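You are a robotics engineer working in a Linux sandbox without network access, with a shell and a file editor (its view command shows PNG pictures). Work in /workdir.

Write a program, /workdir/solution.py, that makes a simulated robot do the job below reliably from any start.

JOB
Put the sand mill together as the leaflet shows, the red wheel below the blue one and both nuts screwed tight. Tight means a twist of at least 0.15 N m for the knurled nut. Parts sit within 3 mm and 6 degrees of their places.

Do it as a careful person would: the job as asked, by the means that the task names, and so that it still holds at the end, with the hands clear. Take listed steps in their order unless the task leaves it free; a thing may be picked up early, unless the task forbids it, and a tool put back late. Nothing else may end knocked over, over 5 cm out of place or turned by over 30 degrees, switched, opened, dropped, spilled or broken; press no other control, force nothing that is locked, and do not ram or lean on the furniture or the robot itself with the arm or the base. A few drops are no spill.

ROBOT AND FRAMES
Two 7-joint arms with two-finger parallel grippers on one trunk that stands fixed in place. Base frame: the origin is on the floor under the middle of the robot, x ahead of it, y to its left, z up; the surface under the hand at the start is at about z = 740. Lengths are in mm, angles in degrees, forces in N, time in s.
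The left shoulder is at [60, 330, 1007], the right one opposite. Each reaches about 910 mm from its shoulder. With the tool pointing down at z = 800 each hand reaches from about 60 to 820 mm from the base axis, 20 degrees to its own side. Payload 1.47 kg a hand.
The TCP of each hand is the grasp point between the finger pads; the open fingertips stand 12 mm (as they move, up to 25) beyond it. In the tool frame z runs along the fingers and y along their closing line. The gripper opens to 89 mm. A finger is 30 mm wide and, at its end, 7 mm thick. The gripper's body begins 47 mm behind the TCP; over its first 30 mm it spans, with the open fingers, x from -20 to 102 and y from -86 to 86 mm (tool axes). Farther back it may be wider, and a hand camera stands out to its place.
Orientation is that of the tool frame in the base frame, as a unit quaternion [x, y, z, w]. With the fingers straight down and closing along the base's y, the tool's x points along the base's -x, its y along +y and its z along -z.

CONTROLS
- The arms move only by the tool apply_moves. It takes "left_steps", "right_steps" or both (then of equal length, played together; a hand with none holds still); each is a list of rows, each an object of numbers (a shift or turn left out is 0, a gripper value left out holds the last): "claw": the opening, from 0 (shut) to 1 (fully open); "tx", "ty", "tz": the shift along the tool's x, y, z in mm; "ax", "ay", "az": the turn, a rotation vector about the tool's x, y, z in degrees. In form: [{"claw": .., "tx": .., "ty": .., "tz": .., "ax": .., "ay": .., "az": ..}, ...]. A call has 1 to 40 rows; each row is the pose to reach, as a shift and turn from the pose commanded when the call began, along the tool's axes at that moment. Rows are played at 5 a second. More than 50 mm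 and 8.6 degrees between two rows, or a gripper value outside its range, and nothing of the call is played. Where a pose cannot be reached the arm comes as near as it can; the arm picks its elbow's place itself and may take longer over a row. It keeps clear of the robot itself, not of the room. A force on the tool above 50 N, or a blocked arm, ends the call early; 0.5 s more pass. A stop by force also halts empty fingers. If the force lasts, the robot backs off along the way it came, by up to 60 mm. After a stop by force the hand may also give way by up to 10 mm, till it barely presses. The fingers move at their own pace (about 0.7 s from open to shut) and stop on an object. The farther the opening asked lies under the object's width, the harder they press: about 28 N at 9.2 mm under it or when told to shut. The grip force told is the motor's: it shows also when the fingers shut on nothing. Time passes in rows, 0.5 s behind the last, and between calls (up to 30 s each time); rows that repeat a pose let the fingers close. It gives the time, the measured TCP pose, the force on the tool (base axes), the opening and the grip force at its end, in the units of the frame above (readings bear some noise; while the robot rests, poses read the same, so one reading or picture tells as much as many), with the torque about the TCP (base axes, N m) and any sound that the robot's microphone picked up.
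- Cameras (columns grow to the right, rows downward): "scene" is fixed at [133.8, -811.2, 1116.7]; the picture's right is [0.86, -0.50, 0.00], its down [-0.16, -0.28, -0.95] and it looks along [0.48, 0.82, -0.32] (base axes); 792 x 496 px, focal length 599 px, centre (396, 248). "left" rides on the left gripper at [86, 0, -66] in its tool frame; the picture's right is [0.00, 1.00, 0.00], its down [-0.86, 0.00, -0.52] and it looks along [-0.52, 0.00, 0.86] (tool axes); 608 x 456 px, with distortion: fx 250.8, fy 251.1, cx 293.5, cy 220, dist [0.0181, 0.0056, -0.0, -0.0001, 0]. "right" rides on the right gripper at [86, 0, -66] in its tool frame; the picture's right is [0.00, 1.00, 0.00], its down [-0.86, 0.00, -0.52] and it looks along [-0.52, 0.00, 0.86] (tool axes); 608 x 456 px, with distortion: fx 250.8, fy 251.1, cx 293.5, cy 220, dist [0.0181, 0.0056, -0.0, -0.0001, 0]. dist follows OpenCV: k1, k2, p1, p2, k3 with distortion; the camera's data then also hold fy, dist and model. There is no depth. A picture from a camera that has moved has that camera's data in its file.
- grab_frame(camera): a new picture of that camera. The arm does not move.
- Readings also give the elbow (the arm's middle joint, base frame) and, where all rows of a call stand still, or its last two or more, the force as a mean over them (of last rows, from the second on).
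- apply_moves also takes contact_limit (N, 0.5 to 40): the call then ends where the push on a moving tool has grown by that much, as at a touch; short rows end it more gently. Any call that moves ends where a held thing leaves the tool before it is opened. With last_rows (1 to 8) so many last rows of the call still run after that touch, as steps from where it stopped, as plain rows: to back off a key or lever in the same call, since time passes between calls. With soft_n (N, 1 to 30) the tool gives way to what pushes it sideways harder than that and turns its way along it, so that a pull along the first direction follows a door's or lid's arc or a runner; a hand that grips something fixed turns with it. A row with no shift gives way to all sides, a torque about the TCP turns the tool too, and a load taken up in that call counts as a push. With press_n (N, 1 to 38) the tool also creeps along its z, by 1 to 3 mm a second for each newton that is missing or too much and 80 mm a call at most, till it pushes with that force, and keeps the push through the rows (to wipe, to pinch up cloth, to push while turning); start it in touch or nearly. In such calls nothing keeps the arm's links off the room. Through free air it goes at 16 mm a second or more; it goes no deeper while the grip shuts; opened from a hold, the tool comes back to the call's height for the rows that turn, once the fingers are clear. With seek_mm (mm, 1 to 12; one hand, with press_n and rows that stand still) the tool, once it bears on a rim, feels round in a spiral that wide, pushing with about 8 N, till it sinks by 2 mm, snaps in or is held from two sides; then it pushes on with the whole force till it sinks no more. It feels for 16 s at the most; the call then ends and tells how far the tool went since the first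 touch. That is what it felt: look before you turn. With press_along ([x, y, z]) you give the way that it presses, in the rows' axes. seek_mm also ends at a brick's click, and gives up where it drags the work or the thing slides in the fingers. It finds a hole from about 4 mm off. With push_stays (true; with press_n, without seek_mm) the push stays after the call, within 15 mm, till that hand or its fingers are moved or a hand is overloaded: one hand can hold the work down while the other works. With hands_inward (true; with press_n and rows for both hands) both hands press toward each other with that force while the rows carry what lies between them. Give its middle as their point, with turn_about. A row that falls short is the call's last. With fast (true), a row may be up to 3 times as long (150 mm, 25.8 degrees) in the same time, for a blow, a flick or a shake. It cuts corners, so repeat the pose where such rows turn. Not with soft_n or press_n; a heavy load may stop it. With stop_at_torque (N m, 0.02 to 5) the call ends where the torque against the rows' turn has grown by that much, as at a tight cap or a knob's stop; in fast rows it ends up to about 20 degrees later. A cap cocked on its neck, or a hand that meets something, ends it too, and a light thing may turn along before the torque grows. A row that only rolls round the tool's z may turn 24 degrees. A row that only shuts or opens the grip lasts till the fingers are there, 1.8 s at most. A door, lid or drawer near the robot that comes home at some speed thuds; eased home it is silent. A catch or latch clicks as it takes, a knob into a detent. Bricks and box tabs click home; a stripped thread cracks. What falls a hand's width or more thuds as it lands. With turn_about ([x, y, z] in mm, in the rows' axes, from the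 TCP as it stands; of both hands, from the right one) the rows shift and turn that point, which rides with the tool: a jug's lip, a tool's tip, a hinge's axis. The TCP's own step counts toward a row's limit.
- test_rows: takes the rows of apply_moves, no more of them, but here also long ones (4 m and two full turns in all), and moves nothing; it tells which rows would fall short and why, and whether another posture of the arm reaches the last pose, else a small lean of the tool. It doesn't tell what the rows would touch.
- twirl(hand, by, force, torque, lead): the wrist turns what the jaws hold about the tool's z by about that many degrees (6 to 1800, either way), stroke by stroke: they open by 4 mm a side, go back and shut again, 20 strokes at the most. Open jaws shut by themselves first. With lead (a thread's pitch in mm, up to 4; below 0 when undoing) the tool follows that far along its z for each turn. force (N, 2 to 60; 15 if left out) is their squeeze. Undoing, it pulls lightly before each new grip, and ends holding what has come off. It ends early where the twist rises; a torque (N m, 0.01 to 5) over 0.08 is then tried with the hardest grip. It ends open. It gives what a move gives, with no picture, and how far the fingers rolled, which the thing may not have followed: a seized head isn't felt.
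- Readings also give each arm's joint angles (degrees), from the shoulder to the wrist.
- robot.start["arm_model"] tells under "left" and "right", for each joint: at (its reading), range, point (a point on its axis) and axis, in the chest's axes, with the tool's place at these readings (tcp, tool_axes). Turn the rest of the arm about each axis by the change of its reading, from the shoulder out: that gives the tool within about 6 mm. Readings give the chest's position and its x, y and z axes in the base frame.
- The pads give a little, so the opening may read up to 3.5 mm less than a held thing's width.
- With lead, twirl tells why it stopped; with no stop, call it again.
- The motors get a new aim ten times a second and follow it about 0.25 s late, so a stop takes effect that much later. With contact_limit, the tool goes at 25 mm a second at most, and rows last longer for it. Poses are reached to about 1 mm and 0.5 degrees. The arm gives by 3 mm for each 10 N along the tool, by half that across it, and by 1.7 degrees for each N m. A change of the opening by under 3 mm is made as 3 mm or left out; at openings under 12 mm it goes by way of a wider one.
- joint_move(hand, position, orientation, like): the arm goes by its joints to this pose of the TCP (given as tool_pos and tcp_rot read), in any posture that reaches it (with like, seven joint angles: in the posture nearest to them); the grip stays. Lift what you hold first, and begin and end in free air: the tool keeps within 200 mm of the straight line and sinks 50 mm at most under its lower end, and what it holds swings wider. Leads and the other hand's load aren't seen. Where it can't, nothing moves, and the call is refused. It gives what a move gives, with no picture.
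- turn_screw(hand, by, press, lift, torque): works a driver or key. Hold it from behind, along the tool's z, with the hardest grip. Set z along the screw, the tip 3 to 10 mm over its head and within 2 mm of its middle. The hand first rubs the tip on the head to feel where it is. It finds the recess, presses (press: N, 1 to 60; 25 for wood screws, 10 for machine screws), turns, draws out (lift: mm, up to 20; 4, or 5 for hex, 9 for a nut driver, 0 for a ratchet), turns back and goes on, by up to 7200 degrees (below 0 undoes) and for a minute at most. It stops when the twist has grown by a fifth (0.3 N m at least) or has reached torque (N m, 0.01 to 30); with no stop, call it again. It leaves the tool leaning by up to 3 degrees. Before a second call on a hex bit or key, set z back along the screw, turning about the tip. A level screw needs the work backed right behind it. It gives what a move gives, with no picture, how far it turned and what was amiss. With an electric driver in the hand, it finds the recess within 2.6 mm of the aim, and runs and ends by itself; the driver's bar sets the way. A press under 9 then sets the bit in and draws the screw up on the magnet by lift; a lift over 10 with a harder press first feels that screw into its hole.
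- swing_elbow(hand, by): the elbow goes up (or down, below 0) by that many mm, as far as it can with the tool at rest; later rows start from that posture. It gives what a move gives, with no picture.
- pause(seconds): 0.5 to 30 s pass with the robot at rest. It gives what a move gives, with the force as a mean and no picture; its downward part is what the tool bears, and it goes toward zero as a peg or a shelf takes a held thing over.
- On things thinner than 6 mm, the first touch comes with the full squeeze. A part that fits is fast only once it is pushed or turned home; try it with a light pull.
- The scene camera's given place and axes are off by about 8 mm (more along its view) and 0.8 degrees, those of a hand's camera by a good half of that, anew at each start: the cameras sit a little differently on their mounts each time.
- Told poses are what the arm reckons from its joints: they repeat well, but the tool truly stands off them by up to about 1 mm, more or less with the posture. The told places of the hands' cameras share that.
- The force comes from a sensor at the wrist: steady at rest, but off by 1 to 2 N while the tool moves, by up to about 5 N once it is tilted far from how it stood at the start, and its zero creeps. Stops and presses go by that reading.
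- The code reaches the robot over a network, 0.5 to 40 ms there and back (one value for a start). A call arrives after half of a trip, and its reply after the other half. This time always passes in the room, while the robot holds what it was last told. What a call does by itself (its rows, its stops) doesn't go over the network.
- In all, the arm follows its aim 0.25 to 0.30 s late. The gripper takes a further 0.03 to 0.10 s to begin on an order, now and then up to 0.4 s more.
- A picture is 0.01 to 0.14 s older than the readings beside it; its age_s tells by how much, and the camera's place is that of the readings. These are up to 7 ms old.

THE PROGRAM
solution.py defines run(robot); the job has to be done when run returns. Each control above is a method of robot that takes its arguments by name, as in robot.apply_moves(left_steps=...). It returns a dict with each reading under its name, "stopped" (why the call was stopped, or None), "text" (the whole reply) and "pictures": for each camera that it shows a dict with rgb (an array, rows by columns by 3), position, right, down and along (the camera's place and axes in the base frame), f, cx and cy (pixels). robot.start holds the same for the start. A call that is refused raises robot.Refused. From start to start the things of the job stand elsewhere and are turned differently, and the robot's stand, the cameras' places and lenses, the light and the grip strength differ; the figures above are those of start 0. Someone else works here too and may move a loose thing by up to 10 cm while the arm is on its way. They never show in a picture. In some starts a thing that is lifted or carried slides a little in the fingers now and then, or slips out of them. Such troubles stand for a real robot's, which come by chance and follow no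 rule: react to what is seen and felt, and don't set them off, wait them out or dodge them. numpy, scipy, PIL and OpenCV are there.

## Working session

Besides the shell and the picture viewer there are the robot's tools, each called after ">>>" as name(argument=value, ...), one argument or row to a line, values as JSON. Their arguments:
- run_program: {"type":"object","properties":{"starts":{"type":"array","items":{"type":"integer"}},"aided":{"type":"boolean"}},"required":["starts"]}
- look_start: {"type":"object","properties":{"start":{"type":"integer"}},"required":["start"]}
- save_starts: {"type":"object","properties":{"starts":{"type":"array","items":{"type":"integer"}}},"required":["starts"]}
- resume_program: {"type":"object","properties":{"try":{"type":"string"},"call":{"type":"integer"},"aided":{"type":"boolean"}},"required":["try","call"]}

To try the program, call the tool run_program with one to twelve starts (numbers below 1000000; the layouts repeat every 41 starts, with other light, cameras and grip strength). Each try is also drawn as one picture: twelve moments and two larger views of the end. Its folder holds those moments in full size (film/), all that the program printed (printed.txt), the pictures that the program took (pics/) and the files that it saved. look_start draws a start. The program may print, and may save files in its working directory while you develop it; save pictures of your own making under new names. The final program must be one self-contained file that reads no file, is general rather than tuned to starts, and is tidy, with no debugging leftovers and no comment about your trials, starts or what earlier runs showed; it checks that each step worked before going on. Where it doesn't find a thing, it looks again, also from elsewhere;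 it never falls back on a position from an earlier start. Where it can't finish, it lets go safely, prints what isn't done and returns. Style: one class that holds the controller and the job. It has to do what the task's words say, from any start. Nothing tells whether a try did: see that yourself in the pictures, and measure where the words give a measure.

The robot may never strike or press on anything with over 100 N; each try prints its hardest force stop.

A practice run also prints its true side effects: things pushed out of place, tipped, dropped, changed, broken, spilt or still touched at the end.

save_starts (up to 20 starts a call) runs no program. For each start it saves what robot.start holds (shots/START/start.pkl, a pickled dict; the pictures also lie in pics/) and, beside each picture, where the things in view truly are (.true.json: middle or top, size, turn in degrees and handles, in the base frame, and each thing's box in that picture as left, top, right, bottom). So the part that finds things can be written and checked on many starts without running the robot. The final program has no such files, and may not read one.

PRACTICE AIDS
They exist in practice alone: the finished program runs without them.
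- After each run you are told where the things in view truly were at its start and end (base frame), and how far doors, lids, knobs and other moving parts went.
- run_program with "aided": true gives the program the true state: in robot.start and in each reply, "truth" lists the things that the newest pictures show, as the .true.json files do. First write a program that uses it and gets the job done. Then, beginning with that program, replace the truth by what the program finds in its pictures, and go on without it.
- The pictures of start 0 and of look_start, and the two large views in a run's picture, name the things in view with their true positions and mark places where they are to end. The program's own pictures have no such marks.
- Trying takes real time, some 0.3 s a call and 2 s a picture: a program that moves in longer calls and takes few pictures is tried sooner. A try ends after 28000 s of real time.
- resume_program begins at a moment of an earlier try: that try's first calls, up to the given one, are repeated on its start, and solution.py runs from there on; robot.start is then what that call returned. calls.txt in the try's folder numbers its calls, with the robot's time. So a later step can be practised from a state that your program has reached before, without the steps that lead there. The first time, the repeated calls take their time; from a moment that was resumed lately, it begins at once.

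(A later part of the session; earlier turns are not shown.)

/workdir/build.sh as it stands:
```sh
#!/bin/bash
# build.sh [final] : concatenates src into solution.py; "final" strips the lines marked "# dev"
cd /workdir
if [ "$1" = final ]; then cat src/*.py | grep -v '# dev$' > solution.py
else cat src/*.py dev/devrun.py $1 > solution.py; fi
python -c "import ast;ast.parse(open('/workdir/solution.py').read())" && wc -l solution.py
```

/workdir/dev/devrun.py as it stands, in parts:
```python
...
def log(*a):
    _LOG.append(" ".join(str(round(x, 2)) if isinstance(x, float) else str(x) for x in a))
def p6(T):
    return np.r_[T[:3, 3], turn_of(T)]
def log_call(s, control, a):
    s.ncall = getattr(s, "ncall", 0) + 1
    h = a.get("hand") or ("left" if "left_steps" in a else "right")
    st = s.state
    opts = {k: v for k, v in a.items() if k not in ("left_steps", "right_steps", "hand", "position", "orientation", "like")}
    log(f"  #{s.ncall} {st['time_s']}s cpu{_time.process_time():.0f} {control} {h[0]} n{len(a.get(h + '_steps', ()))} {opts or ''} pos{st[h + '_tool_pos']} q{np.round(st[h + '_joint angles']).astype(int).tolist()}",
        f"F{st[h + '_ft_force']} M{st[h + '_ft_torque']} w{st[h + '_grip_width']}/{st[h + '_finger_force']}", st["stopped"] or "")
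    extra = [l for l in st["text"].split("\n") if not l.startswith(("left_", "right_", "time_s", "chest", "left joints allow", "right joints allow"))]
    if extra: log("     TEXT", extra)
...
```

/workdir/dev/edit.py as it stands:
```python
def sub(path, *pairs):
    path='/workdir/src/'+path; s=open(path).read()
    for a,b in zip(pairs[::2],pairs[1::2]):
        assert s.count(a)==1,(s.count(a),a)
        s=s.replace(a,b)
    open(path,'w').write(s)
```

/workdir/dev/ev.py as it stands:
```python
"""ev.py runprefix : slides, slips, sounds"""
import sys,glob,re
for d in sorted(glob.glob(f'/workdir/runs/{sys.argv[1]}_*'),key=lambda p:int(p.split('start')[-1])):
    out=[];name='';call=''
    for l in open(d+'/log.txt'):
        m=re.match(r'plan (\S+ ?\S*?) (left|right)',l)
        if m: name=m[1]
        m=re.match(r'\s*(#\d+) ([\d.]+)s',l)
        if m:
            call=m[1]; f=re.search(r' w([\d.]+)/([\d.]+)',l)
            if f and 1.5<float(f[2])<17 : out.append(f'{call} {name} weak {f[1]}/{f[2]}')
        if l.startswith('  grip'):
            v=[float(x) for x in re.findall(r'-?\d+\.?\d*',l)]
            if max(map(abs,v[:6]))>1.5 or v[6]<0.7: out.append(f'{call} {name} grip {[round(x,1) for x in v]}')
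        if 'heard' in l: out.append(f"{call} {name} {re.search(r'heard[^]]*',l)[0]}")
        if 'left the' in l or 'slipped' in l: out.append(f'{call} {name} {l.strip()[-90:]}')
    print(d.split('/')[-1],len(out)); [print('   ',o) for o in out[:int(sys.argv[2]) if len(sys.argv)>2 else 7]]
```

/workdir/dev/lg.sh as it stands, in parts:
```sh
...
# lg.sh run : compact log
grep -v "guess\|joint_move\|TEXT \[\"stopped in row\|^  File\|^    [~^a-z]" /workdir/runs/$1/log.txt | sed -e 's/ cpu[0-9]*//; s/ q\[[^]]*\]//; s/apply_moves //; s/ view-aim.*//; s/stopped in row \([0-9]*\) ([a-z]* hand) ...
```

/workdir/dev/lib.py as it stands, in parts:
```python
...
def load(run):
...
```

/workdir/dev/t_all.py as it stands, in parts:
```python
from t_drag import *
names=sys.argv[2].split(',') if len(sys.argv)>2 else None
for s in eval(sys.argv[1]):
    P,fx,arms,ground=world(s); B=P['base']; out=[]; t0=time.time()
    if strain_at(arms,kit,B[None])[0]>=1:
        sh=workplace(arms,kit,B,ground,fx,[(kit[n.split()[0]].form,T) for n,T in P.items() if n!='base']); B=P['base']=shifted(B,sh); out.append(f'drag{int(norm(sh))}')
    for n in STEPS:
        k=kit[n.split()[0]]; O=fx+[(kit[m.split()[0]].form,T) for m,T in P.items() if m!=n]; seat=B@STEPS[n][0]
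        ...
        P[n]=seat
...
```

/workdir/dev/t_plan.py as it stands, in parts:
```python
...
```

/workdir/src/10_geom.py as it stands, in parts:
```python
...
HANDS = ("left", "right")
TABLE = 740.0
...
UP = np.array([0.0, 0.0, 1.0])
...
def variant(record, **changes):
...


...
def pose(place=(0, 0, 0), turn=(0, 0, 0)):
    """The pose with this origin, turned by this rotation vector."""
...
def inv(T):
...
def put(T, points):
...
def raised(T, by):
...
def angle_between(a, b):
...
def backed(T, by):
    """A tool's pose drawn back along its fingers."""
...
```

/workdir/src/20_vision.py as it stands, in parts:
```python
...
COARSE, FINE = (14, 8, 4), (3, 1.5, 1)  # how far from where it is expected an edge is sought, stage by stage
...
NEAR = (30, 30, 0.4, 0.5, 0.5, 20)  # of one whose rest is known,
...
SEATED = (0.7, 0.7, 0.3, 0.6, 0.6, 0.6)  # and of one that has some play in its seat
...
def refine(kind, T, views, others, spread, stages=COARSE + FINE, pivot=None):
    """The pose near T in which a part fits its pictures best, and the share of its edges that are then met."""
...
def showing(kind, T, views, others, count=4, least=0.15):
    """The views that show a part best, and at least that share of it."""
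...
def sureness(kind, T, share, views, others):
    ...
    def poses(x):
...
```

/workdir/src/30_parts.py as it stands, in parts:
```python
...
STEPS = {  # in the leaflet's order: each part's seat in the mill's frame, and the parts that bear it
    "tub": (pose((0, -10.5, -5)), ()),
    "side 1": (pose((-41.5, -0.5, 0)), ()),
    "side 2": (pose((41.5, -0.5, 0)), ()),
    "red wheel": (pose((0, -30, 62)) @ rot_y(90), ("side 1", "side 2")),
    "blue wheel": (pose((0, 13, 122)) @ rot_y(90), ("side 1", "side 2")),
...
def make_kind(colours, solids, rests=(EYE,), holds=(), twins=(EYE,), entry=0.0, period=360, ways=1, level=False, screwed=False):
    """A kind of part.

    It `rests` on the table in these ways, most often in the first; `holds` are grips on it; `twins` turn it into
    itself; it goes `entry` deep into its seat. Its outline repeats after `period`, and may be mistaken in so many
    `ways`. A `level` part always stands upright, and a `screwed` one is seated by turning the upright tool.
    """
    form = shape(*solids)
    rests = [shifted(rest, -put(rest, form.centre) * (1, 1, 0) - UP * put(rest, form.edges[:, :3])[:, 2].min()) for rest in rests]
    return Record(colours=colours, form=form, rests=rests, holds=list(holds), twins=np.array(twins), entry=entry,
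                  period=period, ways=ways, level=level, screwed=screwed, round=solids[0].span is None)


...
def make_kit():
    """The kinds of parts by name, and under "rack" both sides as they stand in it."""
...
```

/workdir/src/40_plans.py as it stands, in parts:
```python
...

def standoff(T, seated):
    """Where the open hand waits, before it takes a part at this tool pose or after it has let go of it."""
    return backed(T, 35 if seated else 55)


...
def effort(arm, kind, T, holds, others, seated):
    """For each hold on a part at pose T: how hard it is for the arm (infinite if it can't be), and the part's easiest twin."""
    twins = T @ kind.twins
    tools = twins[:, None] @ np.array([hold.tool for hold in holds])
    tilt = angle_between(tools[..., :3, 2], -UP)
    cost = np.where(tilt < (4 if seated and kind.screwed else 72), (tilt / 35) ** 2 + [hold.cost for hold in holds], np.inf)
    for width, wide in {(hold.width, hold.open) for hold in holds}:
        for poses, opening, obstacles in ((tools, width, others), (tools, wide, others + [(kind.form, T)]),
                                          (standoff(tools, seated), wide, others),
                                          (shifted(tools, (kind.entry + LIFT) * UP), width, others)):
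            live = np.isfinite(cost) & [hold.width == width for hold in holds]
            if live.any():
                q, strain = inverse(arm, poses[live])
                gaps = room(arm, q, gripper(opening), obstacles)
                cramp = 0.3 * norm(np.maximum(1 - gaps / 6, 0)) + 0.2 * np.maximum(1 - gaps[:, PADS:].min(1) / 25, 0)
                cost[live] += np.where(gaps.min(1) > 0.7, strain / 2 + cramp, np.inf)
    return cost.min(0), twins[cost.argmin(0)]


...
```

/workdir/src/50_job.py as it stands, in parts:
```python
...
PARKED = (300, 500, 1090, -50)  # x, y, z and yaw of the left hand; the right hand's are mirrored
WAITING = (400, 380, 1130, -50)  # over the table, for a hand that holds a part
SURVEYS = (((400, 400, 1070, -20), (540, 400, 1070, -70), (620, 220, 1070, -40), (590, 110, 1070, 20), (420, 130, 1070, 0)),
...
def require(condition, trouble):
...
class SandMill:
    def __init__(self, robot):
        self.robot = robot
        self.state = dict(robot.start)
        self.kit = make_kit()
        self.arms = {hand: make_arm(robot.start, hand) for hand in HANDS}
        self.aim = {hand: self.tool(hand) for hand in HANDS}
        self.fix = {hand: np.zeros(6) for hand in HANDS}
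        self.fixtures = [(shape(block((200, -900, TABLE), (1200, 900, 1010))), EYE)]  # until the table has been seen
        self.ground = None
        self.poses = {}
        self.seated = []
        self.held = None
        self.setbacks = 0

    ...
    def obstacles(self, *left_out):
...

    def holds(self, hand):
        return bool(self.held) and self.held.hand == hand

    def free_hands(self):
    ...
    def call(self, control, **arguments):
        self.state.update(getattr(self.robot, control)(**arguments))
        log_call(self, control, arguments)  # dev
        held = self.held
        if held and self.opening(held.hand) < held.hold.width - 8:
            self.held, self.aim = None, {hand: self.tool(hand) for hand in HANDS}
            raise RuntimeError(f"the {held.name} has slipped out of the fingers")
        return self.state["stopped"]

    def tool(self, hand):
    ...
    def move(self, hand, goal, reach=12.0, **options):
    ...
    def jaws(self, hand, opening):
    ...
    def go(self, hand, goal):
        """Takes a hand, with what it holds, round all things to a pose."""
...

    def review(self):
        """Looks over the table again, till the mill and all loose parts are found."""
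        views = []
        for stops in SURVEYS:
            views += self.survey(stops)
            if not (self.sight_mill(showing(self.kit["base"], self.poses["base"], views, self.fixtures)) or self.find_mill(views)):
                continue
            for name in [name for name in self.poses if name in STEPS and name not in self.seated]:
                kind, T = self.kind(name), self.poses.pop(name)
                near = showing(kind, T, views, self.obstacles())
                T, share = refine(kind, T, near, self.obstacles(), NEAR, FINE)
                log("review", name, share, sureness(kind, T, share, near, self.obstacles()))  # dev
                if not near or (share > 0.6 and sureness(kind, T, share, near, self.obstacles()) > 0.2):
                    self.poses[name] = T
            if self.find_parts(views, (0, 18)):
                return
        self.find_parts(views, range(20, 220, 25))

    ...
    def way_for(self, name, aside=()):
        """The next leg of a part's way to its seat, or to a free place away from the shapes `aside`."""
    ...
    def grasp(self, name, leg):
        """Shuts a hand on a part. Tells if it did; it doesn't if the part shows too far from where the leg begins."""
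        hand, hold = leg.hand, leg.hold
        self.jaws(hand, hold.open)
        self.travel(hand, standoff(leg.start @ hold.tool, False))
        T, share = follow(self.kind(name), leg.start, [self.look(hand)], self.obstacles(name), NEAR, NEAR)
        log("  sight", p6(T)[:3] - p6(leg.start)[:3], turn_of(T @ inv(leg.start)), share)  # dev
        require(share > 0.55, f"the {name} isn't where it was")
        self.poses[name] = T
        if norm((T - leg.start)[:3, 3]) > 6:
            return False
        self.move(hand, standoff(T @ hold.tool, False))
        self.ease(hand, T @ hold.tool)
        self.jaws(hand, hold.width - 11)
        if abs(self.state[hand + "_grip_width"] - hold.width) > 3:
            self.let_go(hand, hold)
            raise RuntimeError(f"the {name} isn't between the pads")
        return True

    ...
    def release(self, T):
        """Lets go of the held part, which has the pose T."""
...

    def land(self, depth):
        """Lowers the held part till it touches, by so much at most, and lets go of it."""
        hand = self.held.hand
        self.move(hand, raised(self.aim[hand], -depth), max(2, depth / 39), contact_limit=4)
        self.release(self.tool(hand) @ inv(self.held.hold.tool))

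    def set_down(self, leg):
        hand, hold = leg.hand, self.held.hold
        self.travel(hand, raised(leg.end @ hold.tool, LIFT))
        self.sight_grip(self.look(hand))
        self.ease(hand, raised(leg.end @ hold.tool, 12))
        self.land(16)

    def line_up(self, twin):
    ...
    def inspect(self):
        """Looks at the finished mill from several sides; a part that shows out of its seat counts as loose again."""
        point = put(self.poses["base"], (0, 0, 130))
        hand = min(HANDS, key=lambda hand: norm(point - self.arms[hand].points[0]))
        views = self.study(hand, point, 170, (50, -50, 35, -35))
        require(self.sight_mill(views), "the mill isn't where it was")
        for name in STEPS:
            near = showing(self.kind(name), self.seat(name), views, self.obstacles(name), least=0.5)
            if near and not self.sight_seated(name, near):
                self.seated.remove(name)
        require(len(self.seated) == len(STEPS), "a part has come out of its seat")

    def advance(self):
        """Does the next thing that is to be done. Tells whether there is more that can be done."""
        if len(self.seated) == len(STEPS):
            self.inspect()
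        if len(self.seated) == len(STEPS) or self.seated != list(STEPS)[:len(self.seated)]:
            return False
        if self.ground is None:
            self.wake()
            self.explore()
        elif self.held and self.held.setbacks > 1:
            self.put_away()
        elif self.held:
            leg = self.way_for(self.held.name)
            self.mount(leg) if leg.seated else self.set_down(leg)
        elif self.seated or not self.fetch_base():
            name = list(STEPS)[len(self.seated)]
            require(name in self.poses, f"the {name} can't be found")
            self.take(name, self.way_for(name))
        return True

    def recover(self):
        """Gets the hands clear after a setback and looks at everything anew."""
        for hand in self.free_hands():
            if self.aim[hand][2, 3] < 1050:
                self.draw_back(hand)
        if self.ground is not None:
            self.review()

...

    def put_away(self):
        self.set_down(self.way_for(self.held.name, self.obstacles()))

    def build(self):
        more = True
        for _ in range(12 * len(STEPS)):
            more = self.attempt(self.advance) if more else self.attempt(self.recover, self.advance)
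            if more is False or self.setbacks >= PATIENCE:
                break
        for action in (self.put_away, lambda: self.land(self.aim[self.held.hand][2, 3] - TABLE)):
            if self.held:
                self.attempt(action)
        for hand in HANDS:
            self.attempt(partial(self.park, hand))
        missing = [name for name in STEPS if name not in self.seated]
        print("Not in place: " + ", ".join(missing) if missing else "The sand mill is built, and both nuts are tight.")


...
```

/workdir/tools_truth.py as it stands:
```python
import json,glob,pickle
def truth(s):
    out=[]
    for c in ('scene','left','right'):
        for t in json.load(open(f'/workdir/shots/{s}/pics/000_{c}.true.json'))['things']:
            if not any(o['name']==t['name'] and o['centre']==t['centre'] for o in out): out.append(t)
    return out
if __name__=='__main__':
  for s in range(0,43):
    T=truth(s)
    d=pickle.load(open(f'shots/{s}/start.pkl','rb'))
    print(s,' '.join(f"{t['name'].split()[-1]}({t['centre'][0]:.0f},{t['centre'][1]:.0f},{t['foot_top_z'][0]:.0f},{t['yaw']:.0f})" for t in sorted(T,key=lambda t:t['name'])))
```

```bash
cd /workdir && python - <<'E'
import sys; sys.path.insert(0,'dev')
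from t_drag import *
for t in truth(7): print(t['name'],t['centre'],t['yaw'],t['tilt'])
d=load('021_start7'); s=d['snap'][min(k for k in d['snap'] if len(d['snap'][k]['seated'])==1)]
for n,T in s['poses'].items(): print(n,p6(T))
E
python dev/t_plan.py 021_start7 red_wheel 60 | head -4;python dev/t_plan.py 021_start7 blue_wheel 60 | head -4
```

```text
mill base [680.0, 50.0, 751.0] 46.0 0
catch tub [807.0, -339.0, 755.0] -29.0 0
mill side [692.0, 265.0, 847.0] -90.0 0
mill side [692.0, 195.0, 847.0] -90.0 0
paddle wheel [438.0, 185.0, 768.0] -67.0 6
paddle wheel [475.0, 322.0, 768.0] -115.0 6
mill bridge [620.0, -210.0, 763.0] -87.0 0
mill funnel [457.0, -159.0, 771.0] -73.0 0
mill sieve [523.0, -43.0, 750.0] -2.0 0
knurled nut [535.0, -126.0, 746.0] -44.0 0
knurled nut [692.0, -123.0, 746.0] 59.0 0
base [662.54  49.88 762.01   0.     0.    45.88]
side 1 [692.41 197.52 762.    -0.    -0.   -89.8 ]
side 2 [692.16 267.52 762.    -0.    -0.   -89.8 ]
red wheel [438.03 184.61 767.8  -85.28  57.5   85.57]
blue wheel [475.11 321.3  767.8  -50.63  79.29  50.62]
bridge [ 620.66 -208.85  756.72    1.18   -0.66  -86.95]
funnel [ 457.35 -157.43  740.      0.     -0.     -1.92]
sieve [521.55 -42.02 742.21  -0.67   3.4    5.36]
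nut 1 [ 534.89 -125.32  740.     -0.      0.     -5.82]
nut 2 [ 691.51 -122.03  740.     -0.      0.      2.84]
tub [ 670.07   42.58  757.01   -0.     -0.   -134.12]
left False [1.22]
left True [0.63]
right False [1.14]
right True [1.67]
left False [0.72]
left True [0.63]
right False [inf]
right True [2.64]
```

View /workdir/shots/7/pics/000_scene.png

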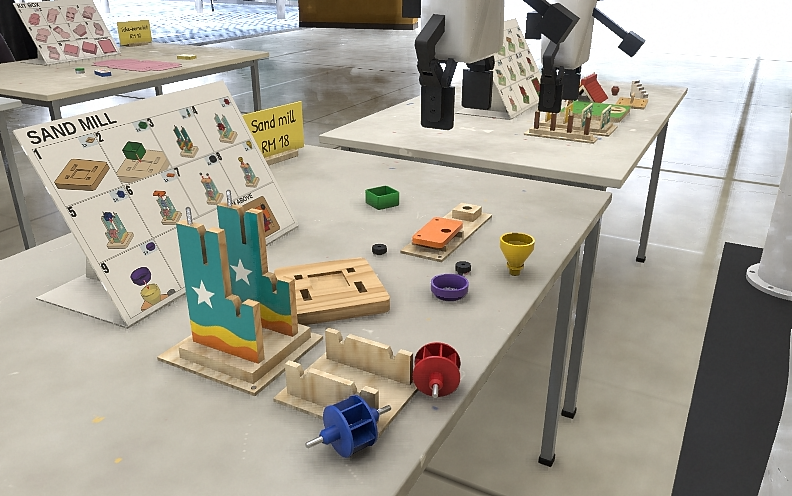

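```bash
cd /workdir && sed -i 's/^WAITING = (400, 380, 1130, -50)/WAITING = (470, 380, 1130, -50)/' src/50_job.py && ./build.sh
```

```text
1686 solution.py
```

>>> run_program(
  starts=[13,3,5],
)

```text
start 13: the program ran to its end; ended at 859 s after 356 calls; force stops 0; side effects: none; picture: runs/022_start13/film.png
truly, at the start (base frame, mm): mill base middle [696.0, 112.0, 751.0], turned -95.0 degrees; catch tub middle [471.0, -121.0, 755.0], turned -51.0 degrees; mill side middle [692.0, 315.0, 847.0], turned -90.0 degrees; mill side middle [692.0, 245.0, 847.0], turned -90.0 degrees; paddle wheel middle [440.0, 175.0, 768.0], turned -60.0 degrees; paddle wheel middle [631.0, 383.0, 768.0], turned -17.0 degrees; mill bridge middle [620.0, -160.0, 763.0], turned -87.0 degrees; mill funnel middle [530.0, -20.0, 771.0], turned -12.0 degrees; mill sieve middle [779.0, -173.0, 750.0], turned -63.0 degrees; knurled nut middle [697.0, -57.0, 746.0], turned 11.0 degrees; knurled nut middle [491.0, -264.0, 746.0], turned -49.0 degrees
truly, at the end (base frame, mm): mill base middle [624.0, 119.0, 751.0], turned -95.0 degrees; catch tub middle [613.0, 120.0, 772.0], turned 85.0 degrees; mill side middle [619.0, 78.0, 848.0], turned -95.0 degrees; mill side middle [626.0, 160.0, 847.0], turned -95.0 degrees; paddle wheel middle [594.0, 121.0, 824.0], turned 85.0 degrees; paddle wheel middle [636.0, 118.0, 884.0], turned 85.0 degrees; mill bridge middle [641.0, 118.0, 932.0], turned -95.0 degrees; mill funnel middle [626.0, 119.0, 954.0], turned -8.0 degrees; mill sieve middle [627.0, 119.0, 986.0], turned 5.0 degrees; knurled nut middle [662.0, 157.0, 943.0], turned -44.0 degrees; knurled nut middle [656.0, 75.0, 943.0], turned 69.0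 degrees
The sand mill is built, and both nuts are tight.
t 858.9 cpu 57 pics 83

start 3: the program ran to its end; ended at 994 s after 429 calls; force stops 0; side effects: none; picture: runs/022_start3/film.png
truly, at the start (base frame, mm): mill base middle [631.0, 122.0, 751.0], turned 3.0 degrees; catch tub middle [497.0, -95.0, 755.0], turned -52.0 degrees; mill side middle [692.0, 365.0, 847.0], turned -90.0 degrees; mill side middle [692.0, 295.0, 847.0], turned -90.0 degrees; paddle wheel middle [463.0, 107.0, 768.0], turned -176.0 degrees; paddle wheel middle [690.0, 452.0, 768.0], turned -95.0 degrees; mill bridge middle [626.0, -139.0, 763.0], turned -84.0 degrees; mill funnel middle [746.0, -94.0, 771.0], turned -43.0 degrees; mill sieve middle [691.0, -259.0, 750.0], turned 57.0 degrees; knurled nut middle [577.0, -6.0, 746.0], turned -153.0 degrees; knurled nut middle [792.0, 27.0, 746.0], turned -151.0 degrees
truly, at the end (base frame, mm): mill base middle [631.0, 122.0, 751.0], turned 3.0 degrees; catch tub middle [632.0, 111.0, 772.0], turned -177.0 degrees; mill side middle [672.0, 124.0, 848.0], turned 4.0 degrees; mill side middle [590.0, 119.0, 848.0], turned 4.0 degrees; paddle wheel middle [633.0, 92.0, 824.0], turned -177.0 degrees; paddle wheel middle [631.0, 136.0, 884.0], turned 3.0 degrees; mill bridge middle [629.0, 139.0, 932.0], turned 2.0 degrees; mill funnel middle [629.0, 124.0, 954.0], turned 4.0 degrees; mill sieve middle [630.0, 124.0, 987.0], turned 115.0 degrees; knurled nut middle [670.0, 160.0, 944.0], turned 9.0 degrees; knurled nut middle [587.0, 157.0, 944.0], turned -150.0 degrees
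Setback: the nut 1 has slipped out of the fingers
Setback: no hand can bring the nut 1 to its seat
Setback: the nut 2 isn't between the pads
The sand mill is built, and both nuts are tight.
t 994.1 cpu 83 pics 112

start 5: the program ran to its end; ended at 698 s after 390 calls; force stops 0; side effects: none; picture: runs/022_start5/film.png
truly, at the start (base frame, mm): mill base middle [464.0, 119.0, 751.0], turned -91.0 degrees; catch tub middle [392.0, -154.0, 755.0], turned 7.0 degrees; mill side middle [542.0, 315.0, 847.0], turned -90.0 degrees; mill side middle [542.0, 245.0, 847.0], turned -90.0 degrees; paddle wheel middle [305.0, 369.0, 768.0], turned -87.0 degrees; paddle wheel middle [411.0, 290.0, 779.0], turned -90.0 degrees; mill bridge middle [470.0, -160.0, 763.0], turned -87.0 degrees; mill funnel middle [592.0, -35.0, 771.0], turned 26.0 degrees; mill sieve middle [378.0, -371.0, 750.0], turned 126.0 degrees; knurled nut middle [323.0, -238.0, 746.0], turned -44.0 degrees; knurled nut middle [395.0, -21.0, 746.0], turned 153.0 degrees
truly, at the end (base frame, mm): mill base middle [475.0, 107.0, 751.0], turned -89.0 degrees; catch tub middle [459.0, 107.0, 780.0], turned -179.0 degrees; mill side middle [292.0, 189.0, 749.0], turned -112.0 degrees; mill side middle [473.0, 149.0, 847.0], turned -88.0 degrees; paddle wheel middle [447.0, 107.0, 813.0], turned 95.0 degrees; paddle wheel middle [554.0, 126.0, 788.0], turned -43.0 degrees; mill bridge middle [470.0, -160.0, 763.0], turned -87.0 degrees; mill funnel middle [592.0, -35.0, 771.0], turned 26.0 degrees; mill sieve middle [378.0, -371.0, 750.0], turned 126.0 degrees; knurled nut middle [323.0, -238.0, 746.0], turned -44.0 degrees; knurled nut middle [395.0, -21.0, 746.0],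 turned 153.0 degrees
Setback: stopped (left hand): the held thing left the tool; the commanded pose is now the measured one
Setback: the mill isn't where it was
Setback: the mill isn't where it was
Setback: the blue wheel doesn't sit right
Setback: the blue wheel doesn't sit right
Setback: the blue wheel isn't between the pads
Setback: the blue wheel isn't where it was
Not in place: blue wheel, bridge, nut 1, nut 2, funnel, sieve
t 698.1 cpu 99 pics 129
```

```bash
cd /workdir && python dev/ev.py 022 12; grep -n "^plan\|SETBACK\|placed\|REFUSED" runs/022_start5/log.txt | cut -c1-150 | head -30
```

```text
022_start3 10
    #47 tub grip [-0.3, 0.0, 0.2, -0.0, -0.1, 0.0, 0.7]
    #50 tub grip [0.2, -0.1, 0.1, 0.0, -0.1, -0.0, 0.6]
    #52 tub grip [-0.3, 0.0, 0.2, 0.0, -0.2, 0.0, 0.6]
    #96 side 2 grip [-0.6, 0.1, 5.5, 0.2, 0.2, -0.0, 0.9]
    #115 red wheel weak 42.1/1.7
    #195 nut 1 ped (right hand): the held thing left the tool; the commanded pose is now the measured one
    #195 nut 1 d (right hand): the held thing left the tool; the commanded pose is now the measured one']
    #195 nut 1 SETBACK the nut 1 has slipped out of the fingers
    #248 nut 1 grip [-0.7, -0.1, 3.2, 0.0, -6.7, 0.0, 0.9]
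    #289 nut 1 grip [2.4, -0.0, -1.7, 0.0, -2.6, -0.0, 0.9]
022_start5 6
    #54 tub grip [1.2, -0.1, 3.6, 0.0, -1.9, -0.0, 0.7]
    #56 tub grip [-0.1, 0.1, -0.0, 0.0, 0.0, -0.0, 0.7]
    #58 tub grip [0.1, 0.0, -0.0, 0.0, 0.2, -0.0, 0.7]
    #121 red wheel pped (left hand): the held thing left the tool; the commanded pose is now the measured one
    #121 red wheel ng left the tool; the commanded pose is now the measured one'] miss[0. 0. 0.][ 0. -0.  0.]
    #121 red wheel pped (left hand): the held thing left the tool; the commanded pose is now the measured one
022_start13 5
    #64 tub grip [0.9, -0.1, 3.2, 0.1, -2.4, -0.0, 0.7]
    #66 tub grip [0.0, 0.0, -0.0, 0.0, 0.1, -0.0, 0.7]
    #73 tub grip [0.0, -0.0, -0.0, -0.0, 0.1, 0.0, 0.7]
    #112 side 1 grip [-0.2, 0.1, 5.3, 0.1, -0.1, -0.1, 0.9]
    #183 blue wheel grip [-0.4, -0.1, 6.4, -0.1, 0.2, -0.0, 0.9]
123:plan tub right 5.4 [ 391.98 -154.06  774.21  178.43   10.43  -15.61] [454.41 123.5  791.21  15.67 169.31  -1.37] True
138:plan tub right 4.75 [ 391.44 -153.31  804.18  114.89  128.77   -9.99] [453.83 123.57 791.02  15.7  169.54  -1.3 ] True
146:plan tub right 4.59 [ 453.47  123.59  821.   -178.52   16.54    9.22] [453.64 118.77 794.75   1.45 172.15  -0.03] True
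173:  placed tub [-0.22  0.13 -0.06] 0.1 0.83
174:plan side 1 left 5.22 [ 560.86  244.23  905.68 -127.35  127.21    0.  ] [ 484.95  159.94  905.68  126.25 -128.3     0.  ] True
190:plan side 1 left 4.61 [ 562.16  244.27  945.44 -127.32  127.17    0.35] [ 484.89  159.91  905.72  126.16 -128.22    0.16] True
224:  placed side 1 [-0.22 -0.06  0.08] 0.22 0.94
225:plan side 2 left 5.22 [ 560.78  314.23  905.68 -127.35  127.21    0.  ] [ 483.62   77.22  905.68  126.55 -128.01    0.  ] True
240:plan side 2 left 4.62 [ 562.64  314.75  945.67  127.45 -127.1    -0.22] [ 483.5    77.67  905.92  126.45 -128.01    0.38] True
274:  placed side 2 [0.01 0.   0.03] 0.17 0.92
275:plan red wheel left 5.68 [305.49 369.24 802.84 179.9    5.68  -0.37] [427.12 119.54 858.51   0.91 170.    -0.08] True
281:SETBACK stopped (left hand): the held thing left the tool; the commanded pose is now the measured one
312:plan red wheel left 6.44 [ 305.62  368.36  802.84 -179.66   -6.13    0.38] [439.45 106.2  858.51  -2.19 169.99   0.19] True
326:plan red wheel left 5.75 [ 304.78  368.53  848.88 -179.72   -4.43    0.36] [438.76 106.19 858.24  -2.29 170.06   0.01] True
371:SETBACK the mill isn't where it was
426:plan blue wheel right 8.73 [402.07 293.37 813.4   -2.19 164.63  -0.4 ] [488.56 107.73 919.04 179.98   2.64  -0.  ] True
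439:plan blue wheel right 5.55 [398.95 292.54 883.65 176.85   0.06  31.84] [ 488.21  107.78  919.16    2.8  -179.95    0.14] True
447:SETBACK the mill isn't where it was
480:plan blue wheel right 7.47 [ 470.   -380.   1130.    -76.07  163.14    0.  ] [ 488.16  107.75  919.29    2.79 -179.94    0.18] True
519:  placed blue wheel [-0.17 -0.08 -0.02] 0.07 0.3
529:  placed blue wheel [ 0.44 -0.85 -0.06] 0.17 0.37
530:SETBACK the blue wheel doesn't sit right
575:plan blue wheel left 10.47 [730.67  91.05 801.65 173.67 -28.96  22.82] [488.45 107.89 919.04 179.98   2.92  -0.  ] True
589:plan blue wheel left 7.96 [732.97  89.48 873.37 175.36 -29.04  15.31] [488.29 107.89 918.99 179.96   2.88  -0.02] True
629:  placed blue wheel [ 0.22  0.2  -0.04] 0.3 0.28
630:SETBACK the blue wheel doesn't sit right
673:plan blue wheel right 9.58 [ 574.06   95.99  808.62 -125.73  -36.32   13.83] [488.6  107.71 919.04 179.98   2.82  -0.  ] True
685:SETBACK the blue wheel isn't between the pads
730:plan blue wheel left 7.26 [ 559.73  125.13  822.63 -173.09  -20.89   15.98] [488.52 107.36 919.04 179.98   2.67  -0.  ] True
738:SETBACK the blue wheel isn't where it was
```

View /workdir/runs/022_start5/film.png

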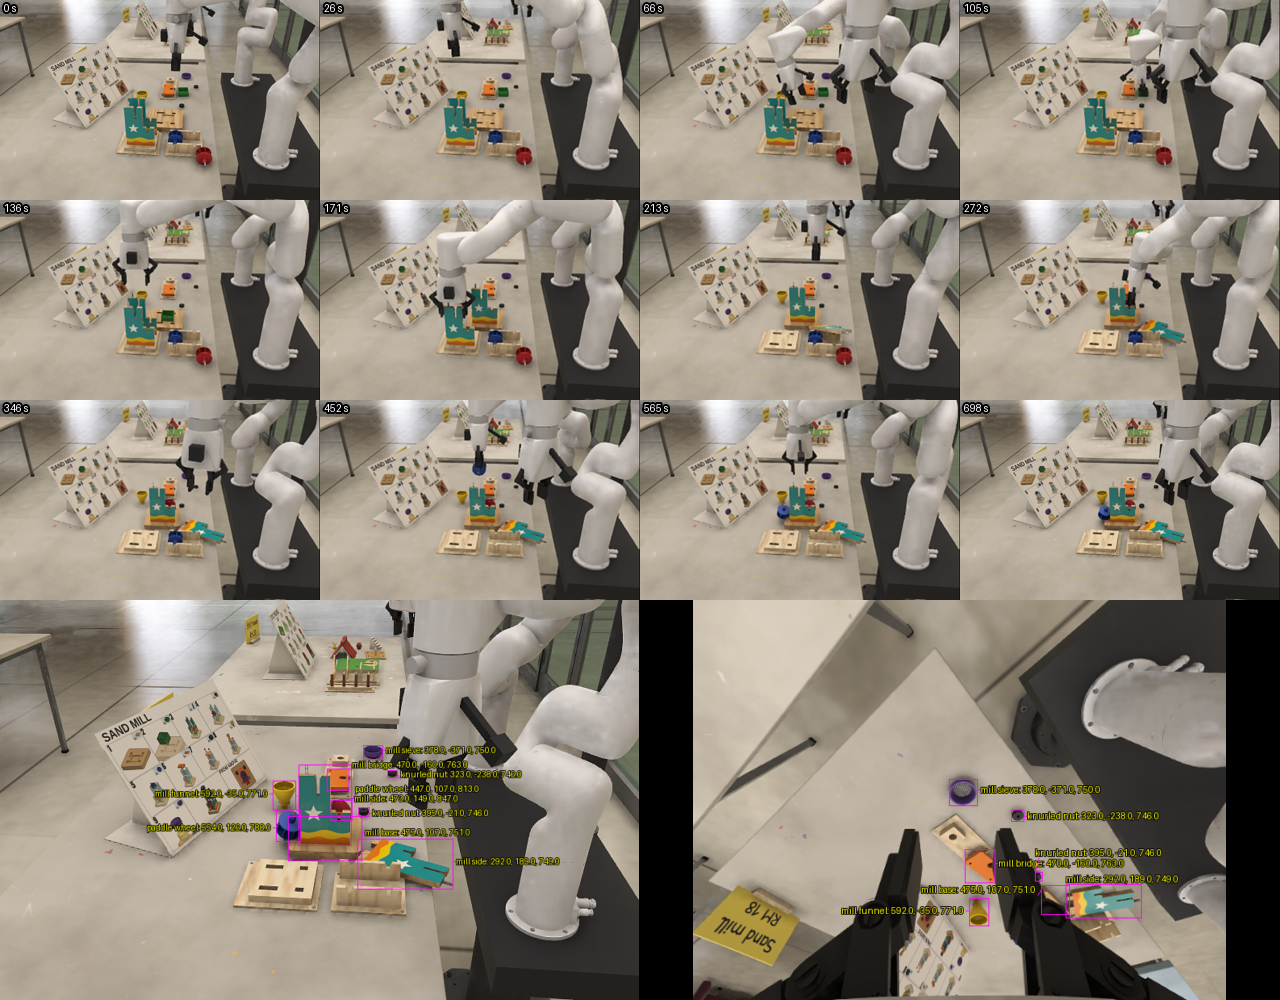

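```bash
cd /workdir && sed -n 268,281p runs/022_start5/log.txt | sed 's/ cpu[0-9]*//; s/ q\[[^]]*\]//; s/ miss.*//' | cut -c1-170; n=$(grep -n "nut 1 has slipped" runs/022_start3/log.txt | cut -d: -f1); sed -n "$((n-8)),\$p" runs/022_start3/log.txt | grep -v "joint_move.*[0-9]$\|guess\|look\|^review\|TEXT\| lag\|bearer\|follow\|joint_move.*miss" | sed 's/ cpu[0-9]*//; s/ q\[[^]]*\]//; s/ miss.*//; s/ M\[[^]]*\]//' | cut -c1-150 | head -50
```

```text
  short [ 0.27 -0.05  0.3 ]
  #115 189.2s apply_moves l n2  pos[483.5, 78.5, 906.1] F[0.0, 0.0, 0.3] M[-0.01, 0.0, 0.0] w74.2/0.1 
  #116 190.4s apply_moves l n3  pos[483.2, 78.4, 941.1] F[0.3, 0.2, 0.0] M[-0.03, 0.02, 0.0] w74.2/0.2 
  #117 look left v31 view-aim [-0.15  0.65 -0.2 ] [ 0.04 -0.03  0.05]
  mill [-0.11  0.04 -0.01 -0.01  0.01  0.05] 0.96
   follow 0.92 0.92 [-0.14  0.15  0.03]
  placed side 2 [0.01 0.   0.03] 0.17 0.92
plan red wheel left 5.68 [305.49 369.24 802.84 179.9    5.68  -0.37] [427.12 119.54 858.51   0.91 170.    -0.08] True
  #118 192.1s apply_moves l n2  pos[483.3, 78.3, 940.9] F[0.4, 0.2, 0.1] M[-0.05, 0.05, 0.0] w64.7/28.0 
  #119 193.1s joint_move l n0  pos[483.7, 77.9, 981.4] F[-0.3, 0.3, -1.4] M[-0.04, -0.09, -0.01] w64.7/28.4 
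  #120 194.6s joint_move l n0  pos[337.5, 165.3, 981.0] F[0.0, 0.6, -1.0] M[-0.1, -0.04, 0.0] w64.7/27.8 
  #121 196.3s joint_move l n0  pos[333.2, 324.6, 890.5] F[0.5, 0.5, -0.3] M[-0.09, 0.03, 0.0] w41.2/0.0 stopped (left hand): the held thing left the tool; the commanded p
     TEXT ['stopped (left hand): the held thing left the tool; the commanded pose is now the measured one']
SETBACK stopped (left hand): the held thing left the tool; the commanded pose is now the measured one
  #192 291.2s apply_moves r n2  pos[789.4, 26.0, 771.5] F[0.3, 0.1, 0.3] w25.9/25.9 
  #193 292.6s apply_moves r n4  pos[789.3, 25.4, 806.5] F[0.5, 0.1, 0.0] w25.9/25.6 
  grip [ 0.58 -0.03  0.1   0.    0.05  0.  ] 0.9
plan nut 1 right 11.92 [ 789.54   26.09  807.04 -163.06  -35.41  -46.76] [436.87  90.8  770.82 167.75 -22.08  48.02] False
  #195 296.0s joint_move r n0  pos[771.2, 16.3, 822.1] F[-0.7, -0.2, -6.0] w14.9/0.1 stopped (right hand): the held thing left the tool; the commanded
SETBACK the nut 1 has slipped out of the fingers
  #196 297.9s apply_moves r n3  pos[758.0, 12.6, 868.6] F[0.5, 0.1, 0.0] w14.9/0.0 
  #197 298.9s apply_moves r n2  pos[754.7, 8.5, 852.1] F[0.4, 0.2, 0.0] w14.9/0.1 
  mill [ 0.04  0.1   0.   -0.03 -0.01  0.28] 0.87
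found nut 1 [786.51  23.37 740.     0.     0.     1.19] 1.0
plan nut 1 right 14.77 [ 783.93   22.62  771.04 -167.19  -23.78  -47.94] [437.41  90.69 771.04 167.73 -22.08  48.09] False
  #221 343.8s apply_moves r n2  pos[420.1, -129.7, 1069.7] F[0.3, 0.3, 0.2] w34.8/0.0 
  sight [2.02 0.83 0.  ] [ 0.  0. -0.] 1.0
  #224 348.8s apply_moves r n1  pos[757.8, 15.1, 817.4] F[0.3, 0.3, 0.3] w34.8/0.0 
  #225 353.2s apply_moves r n19 {'contact_limit': 6} pos[785.7, 23.5, 771.0] F[0.4, 0.2, 0.2] w34.8/0.2 
  #226 354.4s apply_moves r n2  pos[785.6, 23.5, 771.0] F[0.2, 0.2, 0.4] w25.7/25.6 
  #227 355.7s apply_moves r n4  pos[786.0, 23.6, 807.5] F[0.2, 0.3, -0.2] w25.7/25.6 
  grip [ 0.29 -0.01  0.02  0.01  0.02  0.  ] 0.93
plan nut 1 right 13.36 [ 786.26   22.75  807.04 -159.23  -44.45  -45.66] [447.45   1.46 770.9  159.95 -42.86  45.83] False
  grip [-0.67 -0.03 -0.06  0.   -0.06  0.  ] 0.92
  #232 364.1s apply_moves r n5 {'contact_limit': 6} pos[448.0, 1.0, 782.8] F[0.1, 0.1, 0.3] w25.1/24.9 
  #233 366.6s apply_moves r n9 {'contact_limit': 4} pos[447.9, 1.5, 771.2] F[0.3, 0.1, 0.4] w25.1/25.0 stopped in row 9 (right hand): the force on the
  #234 367.7s apply_moves r n2  pos[447.9, 1.4, 771.2] F[0.3, 0.1, 0.3] w34.3/0.1 
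  #235 368.9s apply_moves r n3  pos[431.8, 10.3, 800.8] F[0.3, 0.1, 0.3] w34.3/0.1 
plan nut 1 left 8.05 [ 449.94    0.37  766.86 -166.14   69.04    0.09] [586.29 154.3  963.87 179.92   5.41  -0.  ] True
  #236 370.7s apply_moves l n2  pos[299.6, 499.9, 1089.7] F[-0.2, 0.8, -0.1] w35.1/0.1 
  sight [-1.12 -0.82 -0.  ] [-0.   -0.01 -1.15] 1.0
  #242 379.1s apply_moves l n1  pos[448.9, -0.2, 821.7] F[-0.4, 0.7, 0.1] w35.1/0.1 
  #243 383.5s apply_moves l n19 {'contact_limit': 6} pos[448.8, -0.5, 766.4] F[-0.4, 0.9, 0.1] w34.8/0.0 
  #244 384.6s apply_moves l n2  pos[448.7, -0.5, 766.4] F[-0.4, 0.8, 0.0] w25.9/26.0 
  #245 386.0s apply_moves l n4  pos[448.7, -0.2, 802.8] F[-0.3, 0.7, 0.0] w25.9/25.7 
  grip [-0.09  0.1   0.02 -0.   -0.01  0.  ] 1.0
plan nut 1 left 5.3 [ 448.68   -0.32  802.86 -166.95  -66.97   -0.05] [ 586.37  154.41  963.88 -179.92   -5.41   -0.02] True
  grip [-0.74 -0.07  3.24  0.02 -6.69  0.  ] 0.9
  mill [-0.19  0.17 -0.3   0.02  0.06 -0.26] 0.92
plan nut 1 left 12.32 [586.34 154.18 999.89 171.89 -40.26   0.16] [470.25 -90.37 770.19 152.77 -88.2    8.93] False
  grip [-0.09  0.04 -0.03 -0.    0.03 -0.  ] 0.88
  #253 396.6s apply_moves l n5 {'contact_limit': 6} pos[470.3, -90.3, 781.9] F[-0.4, 0.7, 0.0] w25.1/26.0 
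  #254 399.0s apply_moves l n9 {'contact_limit': 4} pos[470.6, -90.0, 766.8] F[-0.8, 1.2, 1.9] w25.1/26.0 
  #255 400.1s apply_moves l n2  pos[470.2, -90.1, 765.5] F[-0.2, 0.5, 0.3] w34.3/0.1 
  #256 401.3s apply_moves l n3  pos[468.2, -86.2, 800.7] F[-0.5, 0.6, -0.2] w34.3/0.1 
SETBACK no hand can bring the nut 1 to its seat
  #257 408.0s apply_moves l n3  pos[466.4, -83.4, 836.0] F[-0.1, 0.5, 0.0] w34.3/0.1 
  mill [ 0.12 -0.24  0.57 -0.02  0.01  0.34] 0.88
plan nut 1 right 15.45 [471.05 -90.46 768.42  52.9  139.7  -15.1 ] [437.41  90.69 771.04  19.34 146.91  -5.55] False
  #279 452.9s apply_moves r n2  pos[420.3, -129.6, 1070.1] F[0.5, 0.0, -0.2] w34.3/0.1 
  sight [ 3.   -2.38  0.06] [0.02 0.05 3.49] 0.96
  #282 456.4s apply_moves r n1  pos[451.2, -74.5, 815.2] F[0.3, 0.0, 0.0] w34.3/0.0 
  #283 460.8s apply_moves r n19 {'contact_limit': 6} pos[473.7, -92.5, 768.7] F[-0.1, 0.0, 1.5] w34.3/0.3 
  #284 461.9s apply_moves r n2  pos[473.7, -92.6, 769.2] F[-0.3, -0.7, 2.9] w25.7/25.9 
```

```bash
cd /workdir && python - <<'E'
import sys; sys.path.insert(0,'dev')
from edit import sub
sub('30_parts.py',
'''    return Record(colours=colours, form=form, rests=rests, holds=list(holds), twins''',
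'''    holds = [variant(hold, depth=30 - put(inv(hold.tool), form.cloud)[:, 2].min()) for hold in holds]
    return Record(colours=colours, form=form, rests=rests, holds=holds, twins''')
sub('40_plans.py',
'''def standoff(T, seated):
    """Where the open hand waits, before it takes a part at this tool pose or after it has let go of it."""
    return backed(T, 35 if seated else 55)
''','''def standoff(hold, seated):
    """The step from a hold back to where the fingers are clear of the part: before it is taken, or once it is seated."""
    return pose((0, 0, -max(hold.depth, 35 if seated else 55)))
''',
'''    tilt = angle_between(tools[..., :3, 2], -UP)
''','''    clear = tools @ np.array([standoff(hold, seated) for hold in holds])
    tilt = angle_between(tools[..., :3, 2], -UP)
''',
'(standoff(tools, seated), wide, others),','(clear, wide, others),')
sub('50_job.py',
'standoff(leg.start @ hold.tool, False))','leg.start @ hold.tool @ standoff(hold, False))',
'standoff(T @ hold.tool, False))','T @ hold.tool @ standoff(hold, False))',
'''        self.jaws(hand, hold.open)
        self.draw_back(hand)

    def draw_back(self, hand):
        goal = standoff(self.aim[hand], True)
''','''        self.jaws(hand, hold.open)
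        goal = self.aim[hand] @ standoff(hold, True)
''',
'''    def land(self, depth):
        """Lowers the held part till it touches, by so much at most, and lets go of it."""
        hand = self.held.hand
        self.move(hand, raised(self.aim[hand], -depth), max(2, depth / 39), contact_limit=4)
        self.release(self.tool(hand) @ inv(self.held.hold.tool))

''','',
'''        self.land(16)
''','''        self.move(hand, raised(leg.end @ hold.tool, -4), 2, contact_limit=4)
        self.release(leg.end)

    def put_away(self):
        self.set_down(self.way_for(self.held.name, self.obstacles()))

    def abandon(self):
        """Lowers the held part onto whatever is under it, and lets go."""
        hand = self.held.hand
        self.move(hand, raised(self.aim[hand], TABLE - self.aim[hand][2, 3]), contact_limit=4)
        self.release(self.tool(hand) @ inv(self.held.hold.tool))
''',
'''    def put_away(self):
        self.set_down(self.way_for(self.held.name, self.obstacles()))

    def build''','''    def build''',
'lambda: self.land(self.aim[self.held.hand][2, 3] - TABLE)):','self.abandon):',
'''    def recover(self):
        """Gets the hands clear after a setback and looks at everything anew."""
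        for hand in self.free_hands():
            if self.aim[hand][2, 3] < 1050:
                self.draw_back(hand)
''','''    def recover(self):
        """Lets the arms come to rest after a setback, and looks at everything anew."""
        self.call("pause", seconds=0.5)
        self.aim = {hand: self.tool(hand) for hand in HANDS}
''',
'''            self.held, self.aim = None, {hand: self.tool(hand) for hand in HANDS}
''','''            self.held = None
''',
'''        if len(self.seated) == len(STEPS):
            self.inspect()
        if len(self.seated) == len(STEPS) or self.seated != list(STEPS)[:len(self.seated)]:
            return False
        if self.ground is None:''','''        if not self.missing():
            self.inspect()
            return False
        if self.ground is None:''',
'name = list(STEPS)[len(self.seated)]','name = self.missing()[0]',
'''    def holds(self, hand):''','''    def missing(self):
        return [name for name in STEPS if name not in self.seated]

    def holds(self, hand):''',
'''        missing = [name for name in STEPS if name not in self.seated]
        print''','''        missing = self.missing()
        print''',
'require(len(self.seated) == len(STEPS), "a part','require(not self.missing(), "a part',
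'Tells whether there is more that can be done.','Tells whether there is more.',
'''            for name in [name for name in self.poses if name in STEPS and name not in self.seated]:
                kind, T = self.kind(name), self.poses.pop(name)
                near = showing(kind, T, views, self.obstacles())
                T, share = refine(kind, T, near, self.obstacles(), NEAR, FINE)
                log("review", name, share, sureness(kind, T, share, near, self.obstacles()))  # dev
                if not near or (share > 0.6 and sureness(kind, T, share, near, self.obstacles()) > 0.2):
                    self.poses[name] = T
''','''            for name in [name for name in STEPS if name in self.poses]:
                self.recheck(name, views)
''',
'''    def review(self):''','''    def recheck(self, name, views):
        """Forgets where a part is if the views show that it has gone."""
        kind, others, seated = self.kind(name), self.obstacles(name), name in self.seated
        near = showing(kind, self.poses[name], views, others, least=0.5 if seated else 0.15)
        T, share = refine(kind, self.poses[name], near, others, SEATED if seated else NEAR, FINE)
        log("review", name, len(near), share, sureness(kind, T, share, near, others))  # dev
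        if near and (share < 0.3 if seated else share < 0.6 or sureness(kind, T, share, near, others) < 0.2):
            del self.poses[name]
            self.seated = [other for other in self.seated if other != name]
        elif not seated:
            self.poses[name] = T

    def review(self):''')
E
sed -i 's/a.get("hand") or ("left" if "left_steps" in a else "right")/a.get("hand") or ("right" if "right_steps" in a else "left")/' dev/devrun.py; ./build.sh; python - <<'E'
import sys; sys.path.insert(0,'/workdir/dev')
from lib import *
for n,k in make_kit().items(): print(n,[int(h.depth) for h in k.holds])
E
(python dev/t_all.py "range(0,41,2)" > /tmp/b0.txt &  python dev/t_all.py "range(1,41,2)" > /tmp/b1.txt; wait); diff <(sort -n /tmp/a0.txt /tmp/a1.txt | sed 's/ [0-9]*s$//') <(sort -n /tmp/b0.txt /tmp/b1.txt| sed 's/ [0-9]*s$//')
```

```text
1694 solution.py
base [20, 20, 36, 36, 27, 27, 53, 53, 35, 35, 72, 72, 45, 45]
rack []
side [71, 71, 68, 68, 69, 69, 64, 64, 66, 66, 59, 59, 62, 62, 36, 36, 47, 47, 40, 40, 51, 51]
tub [27, 29, 29, 33, 33, 37, 37, 40, 40, 43, 43, 40, 40, 43, 43]
bridge [21, 21, 29, 29, 29, 29, 37, 37, 37, 37, 47, 47, 47, 47, 17, 17, 24, 24, 24, 24, 33, 33, 33, 33, 43, 43, 43, 43]
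nut [16, 16, 16, 17, 17, 19, 19, 21, 21, 23, 23, 19, 19, 22, 21]
funnel [26, 28, 28, 32, 32, 36, 36, 40, 40, 43, 43, 55, 55, 46, 46]
sieve [19, 22, 22, 26, 26, 32, 32, 38, 38, 41, 40]
red [22]
blue [22]
```

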